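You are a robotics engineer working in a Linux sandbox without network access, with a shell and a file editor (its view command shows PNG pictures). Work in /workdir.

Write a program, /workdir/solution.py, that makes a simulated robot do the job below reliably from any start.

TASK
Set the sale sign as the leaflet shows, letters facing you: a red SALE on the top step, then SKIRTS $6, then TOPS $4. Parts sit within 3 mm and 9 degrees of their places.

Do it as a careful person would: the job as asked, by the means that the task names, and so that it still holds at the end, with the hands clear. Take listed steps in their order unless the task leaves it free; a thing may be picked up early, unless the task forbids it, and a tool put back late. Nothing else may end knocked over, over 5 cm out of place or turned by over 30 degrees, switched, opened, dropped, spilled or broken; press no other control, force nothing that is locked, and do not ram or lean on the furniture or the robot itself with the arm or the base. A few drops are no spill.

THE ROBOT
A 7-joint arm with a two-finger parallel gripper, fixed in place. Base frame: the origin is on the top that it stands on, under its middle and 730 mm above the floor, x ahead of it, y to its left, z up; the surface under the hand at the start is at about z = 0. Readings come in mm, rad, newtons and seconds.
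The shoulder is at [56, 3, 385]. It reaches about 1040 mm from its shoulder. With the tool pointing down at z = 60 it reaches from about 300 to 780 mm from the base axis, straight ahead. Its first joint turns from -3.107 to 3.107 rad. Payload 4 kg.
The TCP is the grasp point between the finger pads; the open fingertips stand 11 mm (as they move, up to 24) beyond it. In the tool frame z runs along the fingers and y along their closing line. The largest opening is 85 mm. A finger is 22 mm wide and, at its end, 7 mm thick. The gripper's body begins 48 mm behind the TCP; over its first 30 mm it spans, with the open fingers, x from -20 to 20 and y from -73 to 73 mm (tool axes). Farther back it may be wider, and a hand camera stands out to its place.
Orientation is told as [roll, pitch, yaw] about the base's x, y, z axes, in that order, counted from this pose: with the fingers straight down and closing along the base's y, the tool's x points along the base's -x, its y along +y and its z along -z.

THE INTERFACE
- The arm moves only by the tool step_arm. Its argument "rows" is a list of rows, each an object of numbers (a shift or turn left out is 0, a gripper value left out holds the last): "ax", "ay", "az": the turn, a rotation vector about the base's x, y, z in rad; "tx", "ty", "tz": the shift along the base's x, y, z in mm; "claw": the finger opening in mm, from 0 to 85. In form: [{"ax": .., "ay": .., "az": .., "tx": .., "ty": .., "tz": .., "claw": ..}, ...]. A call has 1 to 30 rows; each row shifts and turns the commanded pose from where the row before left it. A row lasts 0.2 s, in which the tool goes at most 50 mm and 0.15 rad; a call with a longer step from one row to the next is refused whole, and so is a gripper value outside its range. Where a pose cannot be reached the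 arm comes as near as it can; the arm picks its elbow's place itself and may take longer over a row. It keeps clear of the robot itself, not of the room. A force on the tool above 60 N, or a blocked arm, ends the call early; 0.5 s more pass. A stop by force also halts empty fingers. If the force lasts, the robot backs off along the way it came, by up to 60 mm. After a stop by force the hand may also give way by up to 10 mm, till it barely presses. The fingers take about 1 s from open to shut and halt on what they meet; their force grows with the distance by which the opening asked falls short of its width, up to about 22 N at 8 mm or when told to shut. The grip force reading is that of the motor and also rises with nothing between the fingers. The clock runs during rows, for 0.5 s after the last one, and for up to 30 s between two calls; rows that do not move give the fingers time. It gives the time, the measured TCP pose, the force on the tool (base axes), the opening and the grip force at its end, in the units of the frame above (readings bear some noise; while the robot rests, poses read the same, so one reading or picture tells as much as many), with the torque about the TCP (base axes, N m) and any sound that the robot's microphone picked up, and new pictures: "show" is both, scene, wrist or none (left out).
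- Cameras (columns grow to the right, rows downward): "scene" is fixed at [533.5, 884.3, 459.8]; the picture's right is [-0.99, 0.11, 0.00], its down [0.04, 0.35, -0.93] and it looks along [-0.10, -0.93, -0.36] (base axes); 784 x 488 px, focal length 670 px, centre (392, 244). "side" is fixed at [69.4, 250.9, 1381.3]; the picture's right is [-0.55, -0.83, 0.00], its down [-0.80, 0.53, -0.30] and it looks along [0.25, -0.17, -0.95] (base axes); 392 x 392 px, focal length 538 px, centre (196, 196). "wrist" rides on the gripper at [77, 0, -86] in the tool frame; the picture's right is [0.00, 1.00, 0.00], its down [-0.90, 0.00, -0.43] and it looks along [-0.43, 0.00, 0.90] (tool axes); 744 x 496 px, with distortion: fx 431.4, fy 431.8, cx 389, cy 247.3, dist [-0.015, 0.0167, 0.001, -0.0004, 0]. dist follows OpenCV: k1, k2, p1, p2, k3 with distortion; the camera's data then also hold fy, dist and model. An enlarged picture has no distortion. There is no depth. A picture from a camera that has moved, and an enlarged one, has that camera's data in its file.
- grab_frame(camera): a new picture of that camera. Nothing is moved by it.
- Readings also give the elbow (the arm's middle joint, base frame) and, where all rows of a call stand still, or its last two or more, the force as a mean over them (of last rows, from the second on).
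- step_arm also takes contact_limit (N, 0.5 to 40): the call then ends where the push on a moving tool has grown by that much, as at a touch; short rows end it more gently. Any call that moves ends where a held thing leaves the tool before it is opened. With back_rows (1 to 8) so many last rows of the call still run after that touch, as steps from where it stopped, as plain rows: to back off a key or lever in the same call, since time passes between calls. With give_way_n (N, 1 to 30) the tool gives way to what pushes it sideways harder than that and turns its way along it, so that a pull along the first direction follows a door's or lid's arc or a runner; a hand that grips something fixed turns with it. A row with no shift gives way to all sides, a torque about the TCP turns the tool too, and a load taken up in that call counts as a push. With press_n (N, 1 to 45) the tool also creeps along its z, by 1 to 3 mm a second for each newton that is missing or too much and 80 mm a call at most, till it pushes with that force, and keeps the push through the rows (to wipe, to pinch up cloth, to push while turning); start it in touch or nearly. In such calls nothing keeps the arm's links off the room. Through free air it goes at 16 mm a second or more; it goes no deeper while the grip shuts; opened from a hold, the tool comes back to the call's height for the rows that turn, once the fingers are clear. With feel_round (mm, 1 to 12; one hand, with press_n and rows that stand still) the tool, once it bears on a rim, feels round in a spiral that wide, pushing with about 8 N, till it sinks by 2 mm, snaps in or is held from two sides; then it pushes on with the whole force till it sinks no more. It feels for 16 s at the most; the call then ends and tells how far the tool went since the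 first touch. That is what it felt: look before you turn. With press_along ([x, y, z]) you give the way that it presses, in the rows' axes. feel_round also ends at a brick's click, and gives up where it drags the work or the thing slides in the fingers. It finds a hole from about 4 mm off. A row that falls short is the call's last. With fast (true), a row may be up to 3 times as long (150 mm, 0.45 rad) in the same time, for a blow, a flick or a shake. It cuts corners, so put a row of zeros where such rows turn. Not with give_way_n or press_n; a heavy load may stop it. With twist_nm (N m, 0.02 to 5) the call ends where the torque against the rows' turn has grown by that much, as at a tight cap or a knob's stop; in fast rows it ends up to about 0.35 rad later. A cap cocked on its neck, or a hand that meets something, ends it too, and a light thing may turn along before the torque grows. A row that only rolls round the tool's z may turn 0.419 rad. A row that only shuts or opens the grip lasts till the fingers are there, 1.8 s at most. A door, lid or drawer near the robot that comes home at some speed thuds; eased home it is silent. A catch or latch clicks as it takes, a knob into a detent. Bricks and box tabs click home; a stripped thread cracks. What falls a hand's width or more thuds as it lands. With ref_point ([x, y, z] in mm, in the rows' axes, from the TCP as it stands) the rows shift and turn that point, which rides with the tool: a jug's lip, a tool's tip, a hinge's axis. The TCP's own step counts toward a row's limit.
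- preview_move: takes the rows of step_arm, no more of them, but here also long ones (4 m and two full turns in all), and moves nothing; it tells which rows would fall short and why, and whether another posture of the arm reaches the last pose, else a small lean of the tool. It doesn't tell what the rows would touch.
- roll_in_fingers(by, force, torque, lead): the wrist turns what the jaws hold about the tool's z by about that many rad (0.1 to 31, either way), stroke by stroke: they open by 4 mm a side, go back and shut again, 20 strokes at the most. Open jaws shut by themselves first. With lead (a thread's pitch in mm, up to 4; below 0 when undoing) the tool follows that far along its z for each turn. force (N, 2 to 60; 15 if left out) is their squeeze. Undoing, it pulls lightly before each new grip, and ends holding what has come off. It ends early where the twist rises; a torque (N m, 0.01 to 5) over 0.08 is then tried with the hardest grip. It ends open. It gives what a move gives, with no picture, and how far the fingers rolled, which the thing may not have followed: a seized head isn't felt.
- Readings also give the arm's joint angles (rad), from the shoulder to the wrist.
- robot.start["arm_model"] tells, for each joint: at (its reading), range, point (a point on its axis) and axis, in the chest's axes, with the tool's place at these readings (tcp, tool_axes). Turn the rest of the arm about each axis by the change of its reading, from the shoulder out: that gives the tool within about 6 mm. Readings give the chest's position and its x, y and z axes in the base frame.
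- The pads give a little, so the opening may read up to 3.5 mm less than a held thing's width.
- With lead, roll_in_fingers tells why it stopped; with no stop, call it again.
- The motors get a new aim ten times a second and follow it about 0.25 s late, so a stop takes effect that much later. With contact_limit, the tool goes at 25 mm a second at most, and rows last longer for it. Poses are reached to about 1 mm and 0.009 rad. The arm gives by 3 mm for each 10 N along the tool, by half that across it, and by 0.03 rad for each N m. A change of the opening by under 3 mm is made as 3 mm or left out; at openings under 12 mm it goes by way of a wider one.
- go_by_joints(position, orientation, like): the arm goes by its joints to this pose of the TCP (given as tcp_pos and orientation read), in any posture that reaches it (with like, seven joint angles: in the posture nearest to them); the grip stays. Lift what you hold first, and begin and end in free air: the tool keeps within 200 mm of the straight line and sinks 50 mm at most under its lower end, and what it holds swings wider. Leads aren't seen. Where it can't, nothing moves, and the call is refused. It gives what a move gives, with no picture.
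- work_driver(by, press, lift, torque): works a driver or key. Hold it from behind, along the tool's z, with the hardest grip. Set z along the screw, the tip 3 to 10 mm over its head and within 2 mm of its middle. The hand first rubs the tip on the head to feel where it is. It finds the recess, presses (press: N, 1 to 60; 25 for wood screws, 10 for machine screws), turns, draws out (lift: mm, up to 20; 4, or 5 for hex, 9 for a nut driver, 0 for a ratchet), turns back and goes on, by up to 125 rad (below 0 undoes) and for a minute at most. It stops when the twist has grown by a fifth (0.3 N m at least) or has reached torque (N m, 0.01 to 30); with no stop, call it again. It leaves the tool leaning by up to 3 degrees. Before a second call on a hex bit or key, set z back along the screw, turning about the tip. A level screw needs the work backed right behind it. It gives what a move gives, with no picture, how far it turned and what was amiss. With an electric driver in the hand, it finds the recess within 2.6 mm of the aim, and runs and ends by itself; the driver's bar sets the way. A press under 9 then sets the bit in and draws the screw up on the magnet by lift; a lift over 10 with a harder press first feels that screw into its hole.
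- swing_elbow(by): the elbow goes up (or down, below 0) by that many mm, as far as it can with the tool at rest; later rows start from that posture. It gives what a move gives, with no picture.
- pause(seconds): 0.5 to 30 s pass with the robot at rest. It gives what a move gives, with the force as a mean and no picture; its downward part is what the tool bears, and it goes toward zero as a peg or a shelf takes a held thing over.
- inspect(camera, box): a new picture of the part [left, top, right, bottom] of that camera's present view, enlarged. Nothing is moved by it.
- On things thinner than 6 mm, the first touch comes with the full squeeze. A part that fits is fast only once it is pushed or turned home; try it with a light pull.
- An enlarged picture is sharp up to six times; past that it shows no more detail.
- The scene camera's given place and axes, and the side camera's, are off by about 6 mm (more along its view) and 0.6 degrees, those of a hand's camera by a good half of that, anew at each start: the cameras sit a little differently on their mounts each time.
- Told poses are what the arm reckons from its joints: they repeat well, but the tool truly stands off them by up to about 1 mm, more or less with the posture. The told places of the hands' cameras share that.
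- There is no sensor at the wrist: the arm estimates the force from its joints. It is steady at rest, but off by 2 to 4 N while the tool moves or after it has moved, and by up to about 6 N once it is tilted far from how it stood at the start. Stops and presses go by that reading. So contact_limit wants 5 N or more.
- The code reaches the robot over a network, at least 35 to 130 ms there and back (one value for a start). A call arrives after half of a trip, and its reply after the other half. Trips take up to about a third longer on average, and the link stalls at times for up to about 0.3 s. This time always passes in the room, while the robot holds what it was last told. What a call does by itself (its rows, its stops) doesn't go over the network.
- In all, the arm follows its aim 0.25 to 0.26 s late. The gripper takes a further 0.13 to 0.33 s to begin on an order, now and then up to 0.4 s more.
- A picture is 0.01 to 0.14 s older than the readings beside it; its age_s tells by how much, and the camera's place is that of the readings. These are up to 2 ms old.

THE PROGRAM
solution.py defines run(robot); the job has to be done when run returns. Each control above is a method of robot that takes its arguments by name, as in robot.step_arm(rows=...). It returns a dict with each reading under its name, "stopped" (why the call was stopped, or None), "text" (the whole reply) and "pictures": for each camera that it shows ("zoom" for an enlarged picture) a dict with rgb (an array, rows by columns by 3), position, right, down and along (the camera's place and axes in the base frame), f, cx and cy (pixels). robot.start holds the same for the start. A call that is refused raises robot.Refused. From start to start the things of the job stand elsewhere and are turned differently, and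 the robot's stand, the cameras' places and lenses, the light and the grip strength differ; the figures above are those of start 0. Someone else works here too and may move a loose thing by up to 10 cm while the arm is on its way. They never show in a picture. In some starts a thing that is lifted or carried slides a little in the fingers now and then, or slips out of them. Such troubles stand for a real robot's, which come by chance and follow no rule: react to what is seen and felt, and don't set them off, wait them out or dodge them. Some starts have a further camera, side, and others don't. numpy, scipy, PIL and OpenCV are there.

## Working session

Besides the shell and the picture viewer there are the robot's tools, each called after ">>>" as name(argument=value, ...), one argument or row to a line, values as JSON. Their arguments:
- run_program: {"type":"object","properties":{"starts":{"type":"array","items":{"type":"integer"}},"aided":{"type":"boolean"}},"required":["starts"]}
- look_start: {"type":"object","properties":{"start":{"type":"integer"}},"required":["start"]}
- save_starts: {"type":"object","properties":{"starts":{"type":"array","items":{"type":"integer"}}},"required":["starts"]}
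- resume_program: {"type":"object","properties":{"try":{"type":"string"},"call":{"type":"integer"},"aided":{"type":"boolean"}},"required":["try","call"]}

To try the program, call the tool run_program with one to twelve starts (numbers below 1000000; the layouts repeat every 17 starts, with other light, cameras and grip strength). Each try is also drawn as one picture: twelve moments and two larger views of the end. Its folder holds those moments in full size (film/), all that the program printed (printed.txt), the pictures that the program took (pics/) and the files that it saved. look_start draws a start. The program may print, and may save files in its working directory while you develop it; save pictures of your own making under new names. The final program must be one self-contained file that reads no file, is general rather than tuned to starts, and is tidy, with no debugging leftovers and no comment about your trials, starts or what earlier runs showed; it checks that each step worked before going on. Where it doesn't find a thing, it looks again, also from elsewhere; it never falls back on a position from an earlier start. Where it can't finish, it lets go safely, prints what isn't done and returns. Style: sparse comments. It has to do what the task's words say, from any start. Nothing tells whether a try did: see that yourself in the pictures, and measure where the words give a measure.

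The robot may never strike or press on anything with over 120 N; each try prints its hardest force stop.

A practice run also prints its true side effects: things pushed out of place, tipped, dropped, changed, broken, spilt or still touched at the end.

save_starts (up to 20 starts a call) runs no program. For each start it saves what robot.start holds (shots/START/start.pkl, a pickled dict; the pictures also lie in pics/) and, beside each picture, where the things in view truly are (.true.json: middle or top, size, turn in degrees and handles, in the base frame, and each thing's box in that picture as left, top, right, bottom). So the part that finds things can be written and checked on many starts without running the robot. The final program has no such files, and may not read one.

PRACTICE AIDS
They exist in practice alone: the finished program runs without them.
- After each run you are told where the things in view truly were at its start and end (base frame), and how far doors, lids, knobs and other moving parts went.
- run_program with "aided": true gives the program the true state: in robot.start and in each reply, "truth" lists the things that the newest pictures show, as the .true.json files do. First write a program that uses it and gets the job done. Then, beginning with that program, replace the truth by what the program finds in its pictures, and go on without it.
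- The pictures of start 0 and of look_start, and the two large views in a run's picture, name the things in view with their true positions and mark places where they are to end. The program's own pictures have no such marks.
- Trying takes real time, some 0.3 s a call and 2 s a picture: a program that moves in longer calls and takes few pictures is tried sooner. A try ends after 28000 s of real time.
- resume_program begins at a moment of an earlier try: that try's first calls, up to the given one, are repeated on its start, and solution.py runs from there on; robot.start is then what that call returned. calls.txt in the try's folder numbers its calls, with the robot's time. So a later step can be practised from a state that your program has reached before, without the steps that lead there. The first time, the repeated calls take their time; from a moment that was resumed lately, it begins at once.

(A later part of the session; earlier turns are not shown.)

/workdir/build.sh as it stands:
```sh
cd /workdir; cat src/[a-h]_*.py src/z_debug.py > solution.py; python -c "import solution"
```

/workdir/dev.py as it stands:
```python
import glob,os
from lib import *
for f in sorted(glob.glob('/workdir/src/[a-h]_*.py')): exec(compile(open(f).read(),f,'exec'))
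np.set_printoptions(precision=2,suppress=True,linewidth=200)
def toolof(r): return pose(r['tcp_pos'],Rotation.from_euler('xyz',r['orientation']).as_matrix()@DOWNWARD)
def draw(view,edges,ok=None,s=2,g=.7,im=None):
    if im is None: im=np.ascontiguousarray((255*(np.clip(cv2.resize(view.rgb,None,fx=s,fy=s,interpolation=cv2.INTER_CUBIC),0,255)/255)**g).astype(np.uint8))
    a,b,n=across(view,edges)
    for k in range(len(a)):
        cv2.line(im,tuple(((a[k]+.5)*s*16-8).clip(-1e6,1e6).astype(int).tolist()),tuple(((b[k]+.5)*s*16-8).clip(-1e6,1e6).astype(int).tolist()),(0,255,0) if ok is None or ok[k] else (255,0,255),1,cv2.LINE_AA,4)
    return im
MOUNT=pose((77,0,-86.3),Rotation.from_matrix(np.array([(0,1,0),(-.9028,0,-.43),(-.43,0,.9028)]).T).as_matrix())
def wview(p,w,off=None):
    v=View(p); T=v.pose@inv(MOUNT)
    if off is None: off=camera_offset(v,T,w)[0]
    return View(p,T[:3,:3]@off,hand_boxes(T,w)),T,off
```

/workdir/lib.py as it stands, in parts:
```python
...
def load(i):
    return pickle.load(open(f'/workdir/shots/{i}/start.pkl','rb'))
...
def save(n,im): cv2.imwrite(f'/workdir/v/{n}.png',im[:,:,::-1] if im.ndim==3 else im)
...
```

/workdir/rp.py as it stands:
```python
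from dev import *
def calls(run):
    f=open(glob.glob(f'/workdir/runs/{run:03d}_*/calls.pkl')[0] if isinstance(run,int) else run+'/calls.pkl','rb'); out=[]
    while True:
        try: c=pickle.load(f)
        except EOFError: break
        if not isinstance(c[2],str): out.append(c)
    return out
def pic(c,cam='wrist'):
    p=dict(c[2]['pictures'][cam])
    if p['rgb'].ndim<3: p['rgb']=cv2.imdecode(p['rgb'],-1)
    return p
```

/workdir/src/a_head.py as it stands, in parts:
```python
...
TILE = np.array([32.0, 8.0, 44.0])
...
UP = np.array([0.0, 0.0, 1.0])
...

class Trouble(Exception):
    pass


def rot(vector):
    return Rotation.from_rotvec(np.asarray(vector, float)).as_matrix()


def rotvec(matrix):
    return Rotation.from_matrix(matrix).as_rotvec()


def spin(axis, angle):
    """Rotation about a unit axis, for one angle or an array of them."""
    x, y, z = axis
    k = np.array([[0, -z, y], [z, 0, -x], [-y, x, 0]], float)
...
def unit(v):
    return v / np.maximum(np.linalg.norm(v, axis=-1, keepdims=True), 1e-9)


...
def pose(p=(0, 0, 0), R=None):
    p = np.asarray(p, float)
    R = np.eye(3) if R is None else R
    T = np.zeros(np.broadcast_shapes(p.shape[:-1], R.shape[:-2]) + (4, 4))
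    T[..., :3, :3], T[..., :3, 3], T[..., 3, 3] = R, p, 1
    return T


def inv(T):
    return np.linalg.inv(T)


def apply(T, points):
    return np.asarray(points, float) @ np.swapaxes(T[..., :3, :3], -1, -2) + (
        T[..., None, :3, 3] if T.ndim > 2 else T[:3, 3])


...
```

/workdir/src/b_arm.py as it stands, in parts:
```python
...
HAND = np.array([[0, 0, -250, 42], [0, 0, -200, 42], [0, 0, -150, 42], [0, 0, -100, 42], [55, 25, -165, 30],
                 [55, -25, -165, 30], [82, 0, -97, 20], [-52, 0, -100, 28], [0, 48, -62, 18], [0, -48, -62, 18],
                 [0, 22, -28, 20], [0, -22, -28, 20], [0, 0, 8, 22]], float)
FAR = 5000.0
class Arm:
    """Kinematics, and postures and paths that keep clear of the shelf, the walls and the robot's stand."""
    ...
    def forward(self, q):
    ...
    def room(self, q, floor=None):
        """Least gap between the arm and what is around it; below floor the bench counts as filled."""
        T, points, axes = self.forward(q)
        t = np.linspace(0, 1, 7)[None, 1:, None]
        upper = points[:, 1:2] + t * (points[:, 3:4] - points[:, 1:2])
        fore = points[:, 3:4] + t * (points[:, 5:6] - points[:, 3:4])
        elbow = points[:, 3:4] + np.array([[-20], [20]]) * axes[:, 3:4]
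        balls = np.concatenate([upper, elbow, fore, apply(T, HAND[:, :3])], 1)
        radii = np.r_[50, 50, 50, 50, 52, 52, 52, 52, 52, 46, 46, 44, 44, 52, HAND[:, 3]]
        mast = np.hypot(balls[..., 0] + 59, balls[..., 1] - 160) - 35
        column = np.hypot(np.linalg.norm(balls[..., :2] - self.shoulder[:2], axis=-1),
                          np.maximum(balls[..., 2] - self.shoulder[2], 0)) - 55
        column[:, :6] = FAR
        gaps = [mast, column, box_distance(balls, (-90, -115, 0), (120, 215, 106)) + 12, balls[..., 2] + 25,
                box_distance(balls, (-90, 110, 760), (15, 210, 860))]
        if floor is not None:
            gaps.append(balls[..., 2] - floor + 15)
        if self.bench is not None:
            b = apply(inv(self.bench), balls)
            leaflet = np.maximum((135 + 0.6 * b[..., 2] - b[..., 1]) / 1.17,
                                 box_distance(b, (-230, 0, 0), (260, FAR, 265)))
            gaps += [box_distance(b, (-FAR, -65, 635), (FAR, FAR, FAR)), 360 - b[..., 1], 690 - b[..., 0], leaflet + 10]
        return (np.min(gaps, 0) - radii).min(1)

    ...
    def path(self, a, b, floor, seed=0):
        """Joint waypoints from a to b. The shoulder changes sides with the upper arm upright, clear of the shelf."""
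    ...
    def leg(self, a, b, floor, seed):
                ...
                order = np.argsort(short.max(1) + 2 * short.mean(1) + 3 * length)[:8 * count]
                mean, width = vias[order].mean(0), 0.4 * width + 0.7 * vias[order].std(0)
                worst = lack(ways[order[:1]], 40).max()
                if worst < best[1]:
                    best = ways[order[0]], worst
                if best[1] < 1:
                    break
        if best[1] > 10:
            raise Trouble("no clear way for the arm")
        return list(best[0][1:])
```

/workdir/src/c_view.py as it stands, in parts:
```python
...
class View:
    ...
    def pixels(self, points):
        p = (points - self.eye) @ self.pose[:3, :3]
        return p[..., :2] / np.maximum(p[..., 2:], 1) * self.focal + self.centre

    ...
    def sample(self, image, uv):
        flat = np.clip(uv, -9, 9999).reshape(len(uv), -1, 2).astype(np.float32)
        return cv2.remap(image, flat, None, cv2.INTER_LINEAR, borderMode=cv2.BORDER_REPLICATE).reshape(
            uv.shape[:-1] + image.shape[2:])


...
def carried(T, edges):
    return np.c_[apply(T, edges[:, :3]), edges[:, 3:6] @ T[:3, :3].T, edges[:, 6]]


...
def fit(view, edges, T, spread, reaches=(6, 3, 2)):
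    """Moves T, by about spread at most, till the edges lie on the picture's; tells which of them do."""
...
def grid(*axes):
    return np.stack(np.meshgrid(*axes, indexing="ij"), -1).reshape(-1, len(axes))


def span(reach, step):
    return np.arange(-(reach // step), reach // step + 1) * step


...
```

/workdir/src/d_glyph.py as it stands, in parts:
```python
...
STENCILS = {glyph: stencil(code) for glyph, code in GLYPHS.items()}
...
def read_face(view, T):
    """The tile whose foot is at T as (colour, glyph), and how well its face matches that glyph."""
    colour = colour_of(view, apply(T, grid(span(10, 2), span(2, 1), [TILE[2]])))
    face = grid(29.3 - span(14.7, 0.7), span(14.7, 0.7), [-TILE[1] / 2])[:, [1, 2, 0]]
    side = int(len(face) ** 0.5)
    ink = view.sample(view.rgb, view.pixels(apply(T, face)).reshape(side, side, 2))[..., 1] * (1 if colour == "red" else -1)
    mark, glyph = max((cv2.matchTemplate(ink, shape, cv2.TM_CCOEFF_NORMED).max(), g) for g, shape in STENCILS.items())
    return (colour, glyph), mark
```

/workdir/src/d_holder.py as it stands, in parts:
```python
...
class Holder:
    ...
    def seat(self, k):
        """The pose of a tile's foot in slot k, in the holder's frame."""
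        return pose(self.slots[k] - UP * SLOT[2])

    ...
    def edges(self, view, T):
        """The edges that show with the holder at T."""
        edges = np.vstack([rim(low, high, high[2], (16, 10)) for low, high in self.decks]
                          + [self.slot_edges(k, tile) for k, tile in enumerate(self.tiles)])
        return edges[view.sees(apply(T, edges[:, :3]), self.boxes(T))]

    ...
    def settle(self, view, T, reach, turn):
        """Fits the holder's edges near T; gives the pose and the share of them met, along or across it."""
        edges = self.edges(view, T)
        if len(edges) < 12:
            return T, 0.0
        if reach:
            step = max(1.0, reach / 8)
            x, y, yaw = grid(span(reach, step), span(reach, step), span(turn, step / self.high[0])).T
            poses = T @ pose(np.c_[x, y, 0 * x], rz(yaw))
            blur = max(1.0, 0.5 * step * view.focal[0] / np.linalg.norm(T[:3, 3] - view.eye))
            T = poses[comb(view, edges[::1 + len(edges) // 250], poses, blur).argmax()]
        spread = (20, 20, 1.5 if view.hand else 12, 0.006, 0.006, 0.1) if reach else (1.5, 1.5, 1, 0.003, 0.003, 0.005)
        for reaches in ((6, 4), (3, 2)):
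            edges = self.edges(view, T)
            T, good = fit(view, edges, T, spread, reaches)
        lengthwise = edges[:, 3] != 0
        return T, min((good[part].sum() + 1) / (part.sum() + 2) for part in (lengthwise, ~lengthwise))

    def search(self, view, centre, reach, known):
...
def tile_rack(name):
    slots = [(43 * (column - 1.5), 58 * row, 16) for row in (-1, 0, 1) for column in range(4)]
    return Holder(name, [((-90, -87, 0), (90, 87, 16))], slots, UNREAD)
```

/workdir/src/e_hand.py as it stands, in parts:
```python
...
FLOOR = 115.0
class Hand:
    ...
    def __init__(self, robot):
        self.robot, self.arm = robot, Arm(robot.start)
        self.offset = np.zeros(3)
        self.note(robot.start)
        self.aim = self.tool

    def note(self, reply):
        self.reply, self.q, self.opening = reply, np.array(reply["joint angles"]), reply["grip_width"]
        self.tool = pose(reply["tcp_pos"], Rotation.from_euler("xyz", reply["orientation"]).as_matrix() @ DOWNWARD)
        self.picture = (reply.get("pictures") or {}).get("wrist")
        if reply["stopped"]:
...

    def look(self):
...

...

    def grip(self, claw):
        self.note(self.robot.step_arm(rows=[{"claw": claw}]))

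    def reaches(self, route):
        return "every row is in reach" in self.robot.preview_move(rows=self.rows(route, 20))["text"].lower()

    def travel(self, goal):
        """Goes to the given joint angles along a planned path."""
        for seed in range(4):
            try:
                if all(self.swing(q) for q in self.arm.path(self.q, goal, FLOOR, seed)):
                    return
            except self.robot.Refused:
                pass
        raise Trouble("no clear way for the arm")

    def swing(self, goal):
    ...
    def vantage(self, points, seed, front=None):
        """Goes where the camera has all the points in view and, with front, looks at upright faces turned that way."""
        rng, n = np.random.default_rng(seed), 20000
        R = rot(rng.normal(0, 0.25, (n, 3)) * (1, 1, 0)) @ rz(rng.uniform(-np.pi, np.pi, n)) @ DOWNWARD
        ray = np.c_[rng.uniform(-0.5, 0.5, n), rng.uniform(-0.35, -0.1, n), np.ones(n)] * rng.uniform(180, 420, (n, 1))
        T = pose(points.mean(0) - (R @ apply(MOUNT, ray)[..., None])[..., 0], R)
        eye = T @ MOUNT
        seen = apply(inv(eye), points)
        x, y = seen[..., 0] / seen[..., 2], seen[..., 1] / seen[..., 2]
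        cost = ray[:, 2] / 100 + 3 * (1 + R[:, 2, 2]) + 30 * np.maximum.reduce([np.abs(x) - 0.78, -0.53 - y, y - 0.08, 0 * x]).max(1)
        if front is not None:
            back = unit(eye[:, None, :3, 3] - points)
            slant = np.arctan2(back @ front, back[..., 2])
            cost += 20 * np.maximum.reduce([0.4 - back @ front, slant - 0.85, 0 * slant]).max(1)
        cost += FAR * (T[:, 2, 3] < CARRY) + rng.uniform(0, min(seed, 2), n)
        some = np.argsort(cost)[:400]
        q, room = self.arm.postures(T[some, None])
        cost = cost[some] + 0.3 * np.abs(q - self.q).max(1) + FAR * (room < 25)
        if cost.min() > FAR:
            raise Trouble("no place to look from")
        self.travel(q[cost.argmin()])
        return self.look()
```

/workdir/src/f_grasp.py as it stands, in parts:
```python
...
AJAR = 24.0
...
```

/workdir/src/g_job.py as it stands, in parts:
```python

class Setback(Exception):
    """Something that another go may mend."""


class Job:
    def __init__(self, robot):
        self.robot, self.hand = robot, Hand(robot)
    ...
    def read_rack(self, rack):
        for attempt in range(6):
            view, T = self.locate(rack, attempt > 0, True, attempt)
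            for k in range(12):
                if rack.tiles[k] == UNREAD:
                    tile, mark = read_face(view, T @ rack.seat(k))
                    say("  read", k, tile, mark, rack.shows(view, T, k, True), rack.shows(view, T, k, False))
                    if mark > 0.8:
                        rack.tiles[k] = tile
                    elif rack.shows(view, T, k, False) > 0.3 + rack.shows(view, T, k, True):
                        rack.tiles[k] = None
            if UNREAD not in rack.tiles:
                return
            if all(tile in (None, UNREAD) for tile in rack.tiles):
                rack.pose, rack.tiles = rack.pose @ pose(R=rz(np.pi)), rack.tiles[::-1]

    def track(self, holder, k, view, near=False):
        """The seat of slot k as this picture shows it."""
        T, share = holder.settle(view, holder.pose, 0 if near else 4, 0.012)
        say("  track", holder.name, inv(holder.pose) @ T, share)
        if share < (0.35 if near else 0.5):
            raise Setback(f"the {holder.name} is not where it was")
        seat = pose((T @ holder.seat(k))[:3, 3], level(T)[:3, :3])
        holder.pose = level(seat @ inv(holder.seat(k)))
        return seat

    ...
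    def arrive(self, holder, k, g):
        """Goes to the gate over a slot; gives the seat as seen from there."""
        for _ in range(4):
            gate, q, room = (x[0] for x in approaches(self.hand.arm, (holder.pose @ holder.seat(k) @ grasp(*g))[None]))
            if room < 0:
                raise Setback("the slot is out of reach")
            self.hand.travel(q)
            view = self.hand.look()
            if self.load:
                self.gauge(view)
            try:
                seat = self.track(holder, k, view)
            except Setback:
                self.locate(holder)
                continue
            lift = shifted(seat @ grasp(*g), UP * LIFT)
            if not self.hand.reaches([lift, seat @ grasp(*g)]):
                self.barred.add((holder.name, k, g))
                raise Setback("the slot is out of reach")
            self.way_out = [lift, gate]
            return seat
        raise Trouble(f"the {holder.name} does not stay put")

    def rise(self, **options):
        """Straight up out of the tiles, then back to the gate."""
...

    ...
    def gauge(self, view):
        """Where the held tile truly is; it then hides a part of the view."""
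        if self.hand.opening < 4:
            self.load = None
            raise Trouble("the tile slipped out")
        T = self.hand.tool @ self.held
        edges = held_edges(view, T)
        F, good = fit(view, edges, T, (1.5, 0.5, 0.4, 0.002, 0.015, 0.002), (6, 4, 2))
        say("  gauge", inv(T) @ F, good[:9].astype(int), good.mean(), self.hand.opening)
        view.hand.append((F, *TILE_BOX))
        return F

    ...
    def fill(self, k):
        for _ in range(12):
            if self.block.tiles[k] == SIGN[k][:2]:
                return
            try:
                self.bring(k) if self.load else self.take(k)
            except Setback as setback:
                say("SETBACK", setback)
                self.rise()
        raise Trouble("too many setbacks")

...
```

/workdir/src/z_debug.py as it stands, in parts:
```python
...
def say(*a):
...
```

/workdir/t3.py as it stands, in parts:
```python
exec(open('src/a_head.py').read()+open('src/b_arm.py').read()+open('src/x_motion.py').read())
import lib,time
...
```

View /workdir/runs/010_start2/film.png

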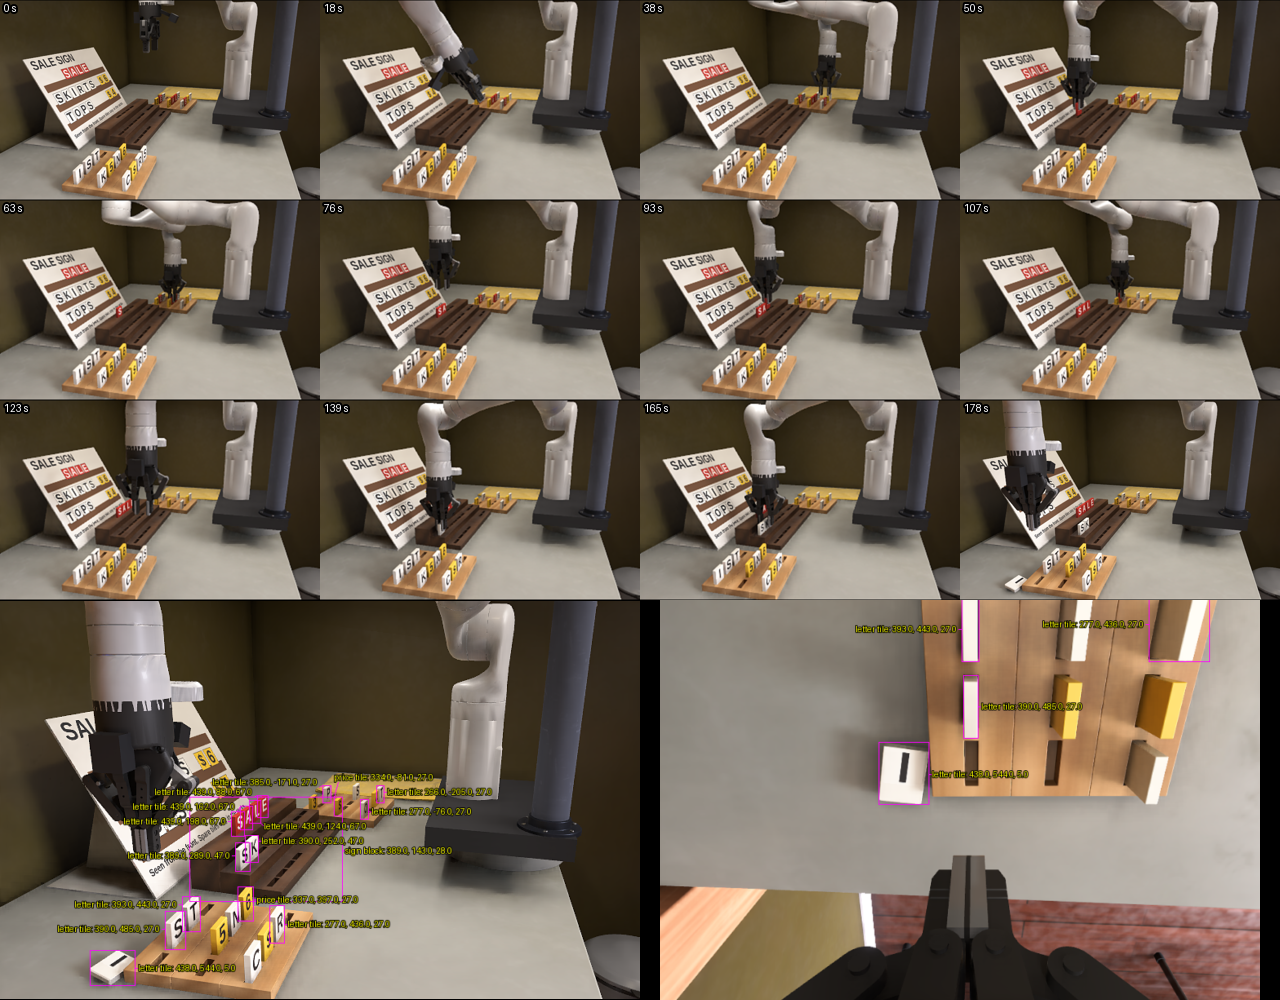

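```bash
cd /workdir && cat > t21.py <<'E'
from rp import *
C=calls('runs/010_start1'); 
off=np.array([-0.34,-1.45,6.27]); P=tp(1)
ims=[]
for n in (3,5):
    c=C[n]; v,T,_=wview(pic(c),24,off)
    h=tile_rack('l'); h.pose=P[1]
    F,s=h.settle(v,h.pose,4,0.01)
    e=h.edges(v,F); F,good=fit(v,e,F,(1,1,1,.002,.002,.002),(2,))
    print(s,inv(P[1])@F)
    ims.append(draw(v,carried(F,e),good,g=1)[:700,200:1300])
    for k in range(12):
        face = grid(29.3 - span(14.7, 0.7), span(14.7, 0.7), [-TILE[1] / 2])[:, [1, 2, 0]]
        ink = v.sample(v.rgb, v.pixels(apply(F@h.seat(k), face)).reshape(43,43, 2))[..., 1]*-1
        print(k,[(g,round(m,2)) for m,g in sorted([(cv2.matchTemplate(ink, shape, cv2.TM_CCOEFF_NORMED).max(), g) for g, shape in STENCILS.items()])[::-1][:3]])
save('a',np.vstack(ims))
E
python t21.py
```

```text
0.48214285714285715 [[ 1.    0.    0.   -0.51]
 [-0.    1.    0.    0.8 ]
 [-0.   -0.    1.   -0.25]
 [ 0.    0.    0.    1.  ]]
0 [('C', np.float32(0.97)), ('O', np.float32(0.73)), ('L', np.float32(0.6))]
1 [('$', np.float32(0.96)), ('6', np.float32(0.68)), ('5', np.float32(0.67))]
2 [('R', np.float32(0.96)), ('P', np.float32(0.79)), ('N', np.float32(0.66))]
3 [('S', np.float32(0.95)), ('5', np.float32(0.79)), ('6', np.float32(0.65))]
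4 [('K', np.float32(0.88)), ('N', np.float32(0.59)), ('S', np.float32(0.51))]
5 [('5', np.float32(0.8)), ('6', np.float32(0.71)), ('S', np.float32(0.71))]
6 [('N', np.float32(0.9)), ('R', np.float32(0.5)), ('K', np.float32(0.49))]
7 [('6', np.float32(0.83)), ('5', np.float32(0.69)), ('S', np.float32(0.62))]
8 [('I', np.float32(0.8)), ('T', np.float32(0.62)), ('4', np.float32(0.52))]
9 [('S', np.float32(0.85)), ('5', np.float32(0.68)), ('3', np.float32(0.58))]
10 [('T', np.float32(0.79)), ('I', np.float32(0.74)), ('3', np.float32(0.52))]
11 [('L', np.float32(0.2)), ('R', np.float32(0.14)), ('T', np.float32(0.1))]
0.42990654205607476 [[ 1.    0.    0.   -0.68]
 [-0.    1.    0.    0.52]
 [-0.   -0.    1.    0.03]
 [ 0.    0.    0.    1.  ]]
0 [('C', np.float32(0.96)), ('O', np.float32(0.73)), ('L', np.float32(0.6))]
1 [('$', np.float32(0.96)), ('6', np.float32(0.67)), ('5', np.float32(0.66))]
2 [('R', np.float32(0.96)), ('P', np.float32(0.78)), ('K', np.float32(0.65))]
3 [('S', np.float32(0.95)), ('5', np.float32(0.79)), ('6', np.float32(0.64))]
4 [('K', np.float32(0.89)), ('N', np.float32(0.59)), ('R', np.float32(0.51))]
5 [('5', np.float32(0.81)), ('6', np.float32(0.72)), ('S', np.float32(0.72))]
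6 [('N', np.float32(0.9)), ('R', np.float32(0.51)), ('K', np.float32(0.5))]
7 [('6', np.float32(0.84)), ('5', np.float32(0.71)), ('S', np.float32(0.63))]
8 [('I', np.float32(0.81)), ('T', np.float32(0.64)), ('4', np.float32(0.52))]
9 [('S', np.float32(0.87)), ('5', np.float32(0.7)), ('3', np.float32(0.6))]
10 [('T', np.float32(0.82)), ('I', np.float32(0.72)), ('3', np.float32(0.52))]
11 [('4', np.float32(0.23)), ('3', np.float32(0.22)), ('$', np.float32(0.2))]
```

View /workdir/v/a.png

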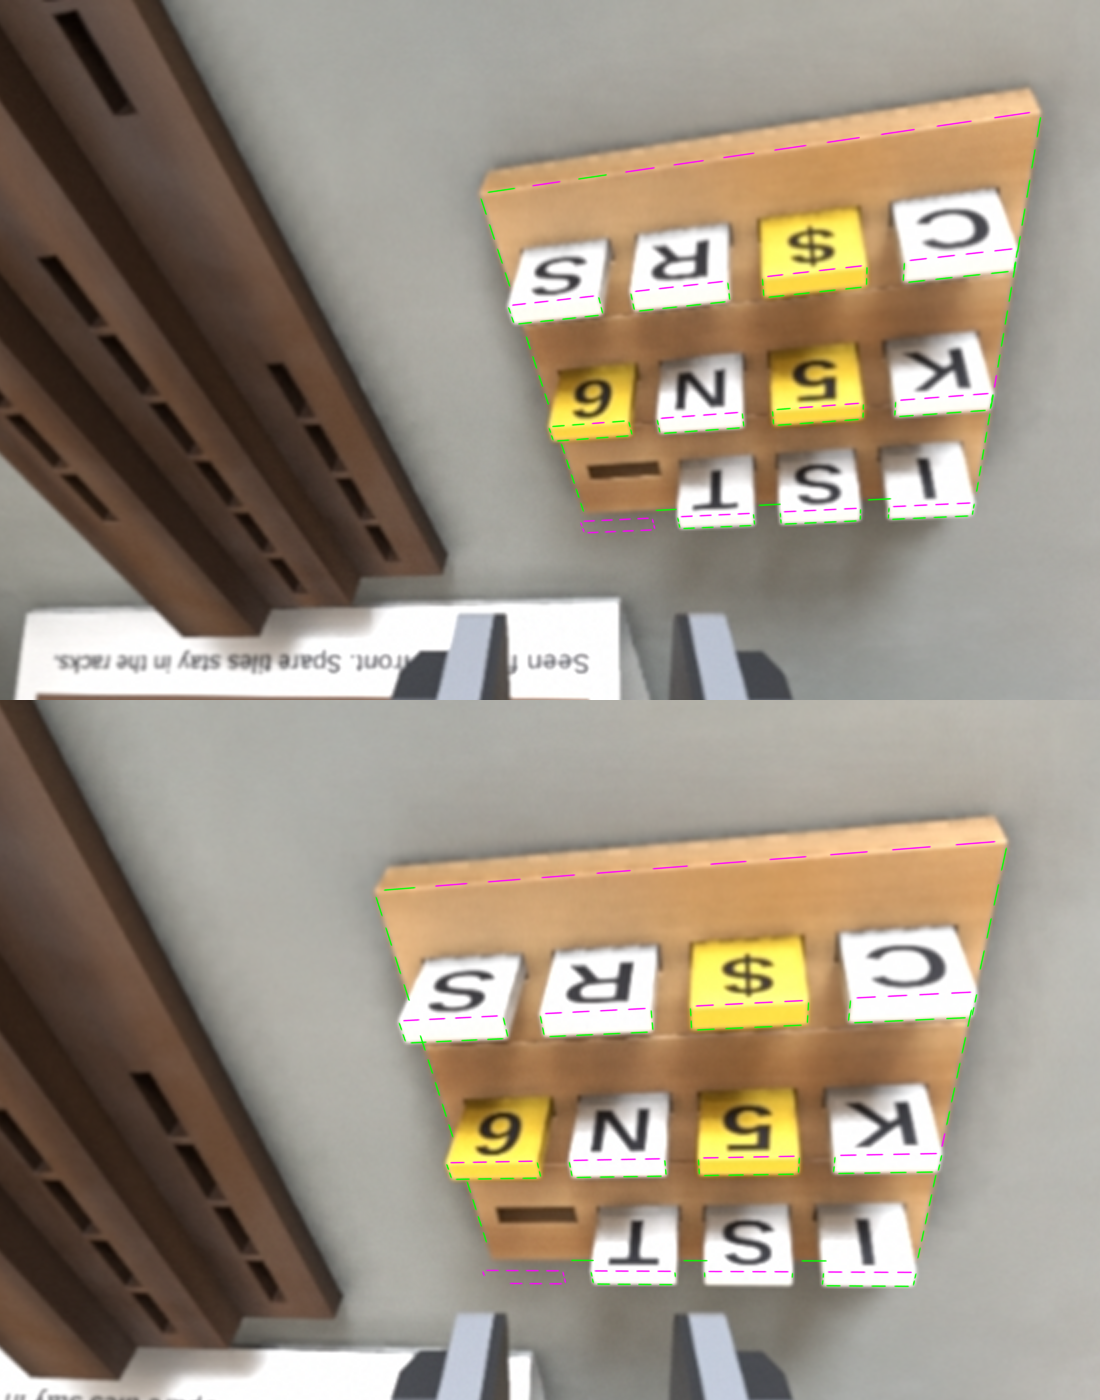

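```bash
cd /workdir && cat > t22.py <<'E'
from rp import *
import sys
out=[]
for d in sorted(glob.glob('runs/*/calls.pkl')):
    f=open(d,'rb'); C=[]
    while True:
        try: C.append(pickle.load(f))
        except EOFError: break
    if 'arm_model' not in C[0][2]: continue
    arm=Arm(C[0][2])
    for n,k,r in C:
        if n=='go_by_joints' and 'like' in k:
            q=np.array(k['like']); T,P,_=arm.forward(q)
            b=apply(T,HAND[:,:3])[0]; a=P[0,1]; e=P[0,3]
            t=np.clip((b-a)@(e-a)/((e-a)@(e-a)),0,1); g=np.linalg.norm(b-a-t[:,None]*(e-a),axis=1)-HAND[:,3]
            out.append((round(g.min()),int(g.argmin()),isinstance(r,str),q.round(2).tolist(),d[5:16]))
for o in sorted(out)[:22]: print(o)
print([o for o in out if o[2]][-8:])
E
python t22.py
```

```text
(40, 2, True, [-1.5, 1.2, 2.49, 2.49, -0.38, 2.0, 0.15], '010_start0/')
(40, 2, True, [-1.5, 1.2, 2.49, 2.49, -0.38, 2.0, 0.15], '010_start0/')
(40, 2, True, [-1.5, 1.2, 2.49, 2.49, -0.38, 2.0, 0.15], '010_start0/')
(40, 4, True, [-1.31, 1.21, 2.67, 2.48, -0.45, 1.97, -0.52], '010_start1/')
(40, 4, True, [-1.31, 1.21, 2.67, 2.48, -0.45, 1.97, -0.52], '010_start1/')
(40, 4, True, [-1.31, 1.21, 2.67, 2.48, -0.45, 1.97, -0.52], '010_start1/')
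(40, 4, True, [-1.31, 1.21, 2.67, 2.48, -0.45, 1.97, -0.52], '010_start1/')
(61, 4, True, [-1.67, 1.19, 2.08, 2.46, -0.57, 1.84, -0.65], '010_start0/')
(73, 4, False, [-1.84, 1.2, 1.69, 2.43, -0.76, 1.7, -1.44], '010_start0/')
(77, 7, False, [-0.55, 1.19, 2.1, 2.47, -0.62, 1.91, 0.31], '010_start2/')
(95, 2, False, [-1.51, 1.16, 2.5, 2.44, -0.6, 1.74, -0.1], '010_start0/')
(100, 4, False, [-1.36, 1.2, 2.07, 2.36, -0.94, 1.9, -1.23], '010_start3/')
(103, 8, False, [-1.13, 1.18, 2.47, 2.41, -0.63, 1.77, -0.35], '010_start1/')
(107, 4, False, [-1.64, 1.21, 2.4, 2.36, -0.71, 1.8, -0.65], '010_start0/')
(109, 8, False, [-1.13, 1.22, 2.45, 2.38, -0.67, 1.83, -0.12], '010_start1/')
(118, 4, False, [-0.33, 1.18, 2.09, 2.37, -1.01, 1.68, -1.78], '010_start3/')
(122, 8, False, [-1.62, 1.19, 2.38, 2.35, -0.72, 1.79, -0.28], '010_start0/')
(138, 0, False, [-0.36, 1.26, 1.96, 2.48, -1.2, 1.89, -0.33], '009_start5/')
(138, 0, False, [-0.36, 1.26, 1.96, 2.48, -1.2, 1.89, -0.33], '009_start5/')
(141, 5, False, [0.69, 1.21, 2.13, 2.38, -1.07, 1.51, -2.3], '010_start3/')
(143, 7, False, [0.86, 1.2, 2.11, 2.33, -1.07, 1.98, 1.45], '010_start2/')
(148, 4, False, [0.7, 1.19, 1.97, 2.37, -1.02, 1.35, -1.53], '010_start3/')
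[(61, 4, True, [-1.67, 1.19, 2.08, 2.46, -0.57, 1.84, -0.65], '010_start0/'), (40, 2, True, [-1.5, 1.2, 2.49, 2.49, -0.38, 2.0, 0.15], '010_start0/'), (40, 2, True, [-1.5, 1.2, 2.49, 2.49, -0.38, 2.0, 0.15], '010_start0/'), (40, 2, True, [-1.5, 1.2, 2.49, 2.49, -0.38, 2.0, 0.15], '010_start0/'), (40, 4, True, [-1.31, 1.21, 2.67, 2.48, -0.45, 1.97, -0.52], '010_start1/'), (40, 4, True, [-1.31, 1.21, 2.67, 2.48, -0.45, 1.97, -0.52], '010_start1/'), (40, 4, True, [-1.31, 1.21, 2.67, 2.48, -0.45, 1.97, -0.52], '010_start1/'), (40, 4, True, [-1.31, 1.21, 2.67, 2.48, -0.45, 1.97, -0.52], '010_start1/')]
```

```bash
cd /workdir && python - <<'E'
import re
def sub(f,a,b,n=1):
    s=open(f).read(); assert s.count(a)>=1,(f,a); open(f,'w').write(s.replace(a,b) if n==0 else s.replace(a,b,n))
sub('src/b_arm.py','''        column[:, :6] = FAR
        gaps = [mast, column,''','''        column[:, :6] = FAR
        along, rest = unit(points[:, 3:4] - points[:, 1:2]), balls - points[:, 1:2]
        itself = np.linalg.norm(rest - along * np.clip((rest * along).sum(2, keepdims=True), 0, self.upper), axis=2) - 62
        itself[:, :14] = FAR
        gaps = [mast, column, itself,''')
sub('src/e_hand.py','''        if cost.min() > FAR:
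            raise Trouble("no place to look from")
        self.travel(q[cost.argmin()])
        return self.look()
''','''        for k in np.argsort(cost)[:5]:
            if cost[k] < FAR and self.travel(q[k]):
                return self.look()
        raise Setback("no place to look from")
''')
sub('src/e_hand.py','''        """Goes to the given joint angles along a planned path."""
        for seed in range(4):
            try:
                if all(self.swing(q) for q in self.arm.path(self.q, goal, FLOOR, seed)):
                    return
            except self.robot.Refused:
                pass
        raise Trouble("no clear way for the arm")
''','''        """Goes to the given joint angles along a planned path; false if there is none."""
        for seed in range(3):
            try:
                if all(self.swing(q) for q in self.arm.path(self.q, goal, FLOOR, seed)):
                    return True
            except (self.robot.Refused, Blocked):
                pass
        return False
''')
sub('src/b_arm.py','raise Trouble("no clear way for the arm")','raise Blocked("no clear way for the arm")')
sub('src/a_head.py','''class Trouble(Exception):
    pass
''','''class Trouble(Exception):
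    """Something that ends the job."""


class Setback(Trouble):
    """Something that another go may mend."""


class Blocked(Setback):
    pass


class Slipped(Setback):
    pass
''')
sub('src/g_job.py','''

class Setback(Exception):
    """Something that another go may mend."""

''','\n')
sub('src/g_job.py','''            if room < 0:
                raise Setback("the slot is out of reach")
            self.hand.travel(q)
''','''            if room < 0 or not self.hand.travel(q):
                self.barred.add((holder.name, k, g))
                raise Blocked("the slot is out of reach")
''')
sub('src/e_hand.py','''            self.aim = self.tool
        return not''','''            self.aim = self.tool
        if self.holding and (self.opening < 4 or "left the tool" in str(reply["stopped"])):
            self.holding = False
            raise Slipped("the tile slipped out")
        return not''')
sub('src/e_hand.py','self.offset = np.zeros(3)','self.offset, self.holding = np.zeros(3), False')
sub('src/e_hand.py','''    def grip(self, claw):
        self.note(self.robot.step_arm(rows=[{"claw": claw}]))
''','''    def grip(self, claw):
        self.holding = False
        self.note(self.robot.step_arm(rows=[{"claw": claw}]))
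        self.holding = claw == 0 and self.opening > 4
''')
sub('src/g_job.py','''        if self.hand.opening < 4:
            self.load = None
            raise Trouble("the tile slipped out")
''','')
sub('src/g_job.py','''            except Setback as setback:
''','''            except Slipped:
                say("SLIPPED", self.load, self.hand.tool)
                at = self.hand.tool[:3, 3] * (1, 1, 0)
                self.rise()
                self.load = None
                self.hand.grip(AJAR)
                for seed in (2, 3, 4):
                    self.hand.vantage(at + grid([-110, 110], [-110, 110], [10]), seed)
                return
            except Setback as setback:
''')
sub('src/g_job.py','if mark > 0.8:','if mark > 0.72:')
sub('src/d_glyph.py','''    ink = view.sample(view.rgb, view.pixels(apply(T, face)).reshape(side, side, 2))[..., 1] * (1 if colour == "red" else -1)
''','''    ink = np.log(view.sample(view.rgb, view.pixels(apply(T, face)).reshape(side, side, 2))[..., 1] + 60)
    ink = cv2.morphologyEx(ink if colour == "red" else -ink, cv2.MORPH_TOPHAT, np.ones((11, 15)))
''')
sub('src/d_holder.py','''        lengthwise = edges[:, 3] != 0
        return T, min((good[part].sum() + 1) / (part.sum() + 2) for part in (lengthwise, ~lengthwise))
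''','''        crease = (np.cross(UP, edges[:, 3:6]) * (apply(inv(T), view.eye) - edges[:, :3])).sum(1) > 0
        due, lengthwise = good | ~crease | (edges[:, 6] > 0), edges[:, 3] != 0
        return T, min((good[part].sum() + 1) / (due[part].sum() + 2) for part in (lengthwise, ~lengthwise))
''')
E
cat > t21.py <<'E'
from rp import *
for run,st,ns,hs in (('runs/010_start1',1,(3,5,7,19),(1,1,1,1)),('runs/010_start0',0,(9,13),(1,2))):
  C=calls(run); P=tp(st); off=wview(pic(C[0]),85)[2]
  for n,hi in zip(ns,hs):
    c=C[n]; v,T,_=wview(pic(c),24,off)
    h=tile_rack('l'); h.pose=P[hi]
    F,s=h.settle(v,h.pose,4,0.01)
    print('share %.2f'%s,'alias',[round(h.settle(v,h.pose@pose(d),4,0.01)[1],2) for d in ((43,0,0),(-43,0,0),(0,58,0),(0,-58,0),(20,25,0))])
    o=[]
    for k in range(12):
        (col,g),m=read_face(v,F@h.seat(k))
        face = grid(29.3 - span(14.7, 0.7), span(14.7, 0.7), [-TILE[1] / 2])[:, [1, 2, 0]]
        ink = np.log(v.sample(v.rgb, v.pixels(apply(F@h.seat(k), face)).reshape(43,43, 2))[..., 1]+60)
        ink = cv2.morphologyEx(ink if col == "red" else -ink, cv2.MORPH_TOPHAT, np.ones((11, 15)))
        r=sorted([(cv2.matchTemplate(ink, shape, cv2.TM_CCOEFF_NORMED).max(), g) for g, shape in STENCILS.items()])[::-1]
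        o.append('%s%s%.2f/%s%.2f'%(col[0],g,m,r[1][1],r[1][0]))
    print(*o)
E
python t21.py
```

```text
share 0.92 alias [np.float64(0.54), np.float64(0.58), np.float64(0.69), np.float64(0.69), np.float64(0.23)]
wC0.96/O0.72 y$0.95/60.65 wR0.95/P0.77 wS0.93/50.76 wK0.96/R0.63 y50.91/60.80 wN0.94/R0.60 y60.92/50.76 wI0.93/T0.80 wS0.94/50.74 wT0.93/I0.81 wL0.18/E0.08
share 0.92 alias [np.float64(0.55), np.float64(0.55), np.float64(0.71), np.float64(0.65), np.float64(0.28)]
wC0.95/O0.73 y$0.94/60.64 wR0.94/P0.76 wS0.93/50.77 wK0.96/R0.62 y50.91/60.81 wN0.94/R0.61 y60.93/50.77 wI0.93/T0.80 wS0.94/50.76 wT0.93/I0.78 wR0.31/O0.29
share 0.91 alias [np.float64(0.6), np.float64(0.65), np.float64(0.63), np.float64(0.71), np.float64(0.25)]
wC0.94/O0.72 y$0.94/50.65 wR0.94/P0.79 wS0.94/50.77 wK0.95/R0.62 y50.91/S0.79 wN0.93/R0.61 y60.92/50.74 wI0.92/T0.79 wS0.94/50.75 wT0.93/I0.80 wT0.17/L0.15
share 0.92 alias [np.float64(0.56), np.float64(0.58), np.float64(0.65), np.float64(0.77), np.float64(0.21)]
wC0.93/O0.71 y$0.93/50.65 wR0.94/P0.77 wS0.93/50.76 wK0.95/R0.61 y50.91/60.79 wN0.94/R0.61 y60.92/50.74 wI0.90/T0.77 wS0.94/50.76 wT0.92/I0.82 wT0.14/L0.14
share 0.88 alias [np.float64(0.61), np.float64(0.77), np.float64(0.75), np.float64(0.82), np.float64(0.29)]
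wC0.96/O0.73 y$0.94/50.65 wR0.96/P0.80 wS0.96/50.78 wK0.95/R0.63 y50.94/S0.80 wN0.95/R0.61 y60.93/50.79 wI0.94/T0.82 wS0.95/50.76 wT0.95/I0.78 wT0.17/L0.13
share 0.91 alias [np.float64(0.66), np.float64(0.97), np.float64(0.65), np.float64(0.78), np.float64(0.46)]
wO0.63/30.51 rS0.78/R0.72 y40.97/A0.65 wT0.96/I0.77 y$0.62/30.55 rA0.98/40.70 rL0.96/E0.65 wS0.96/50.77 y$0.52/60.46 rE0.96/P0.65 wP0.95/R0.81 wL0.17/T0.07
```

```bash
cd /workdir && python - <<'E'
def sub(f,a,b,n=1):
    s=open(f).read(); assert s.count(a)>=1,(f,a); open(f,'w').write(s.replace(a,b) if n==0 else s.replace(a,b,n))
sub('src/d_holder.py','''        return T, min((good[part]''','''        deck = np.any(np.abs(edges[:, :2]) > (170, 72) if self.name == "block" else np.abs(edges[:, :2]) > (85, 85), 1)
        self.dbg = [(int(good[p & deck].sum()), int(due[p & deck].sum())) for p in (lengthwise, ~lengthwise)]
        return T, min((good[part]''')
sub('src/g_job.py','say("  track", holder.name, inv(holder.pose) @ T, share)','say("  track", holder.name, inv(holder.pose) @ T, share, near, getattr(holder, "dbg", 0))')
E
sh build.sh
```

```text
(no output)
```

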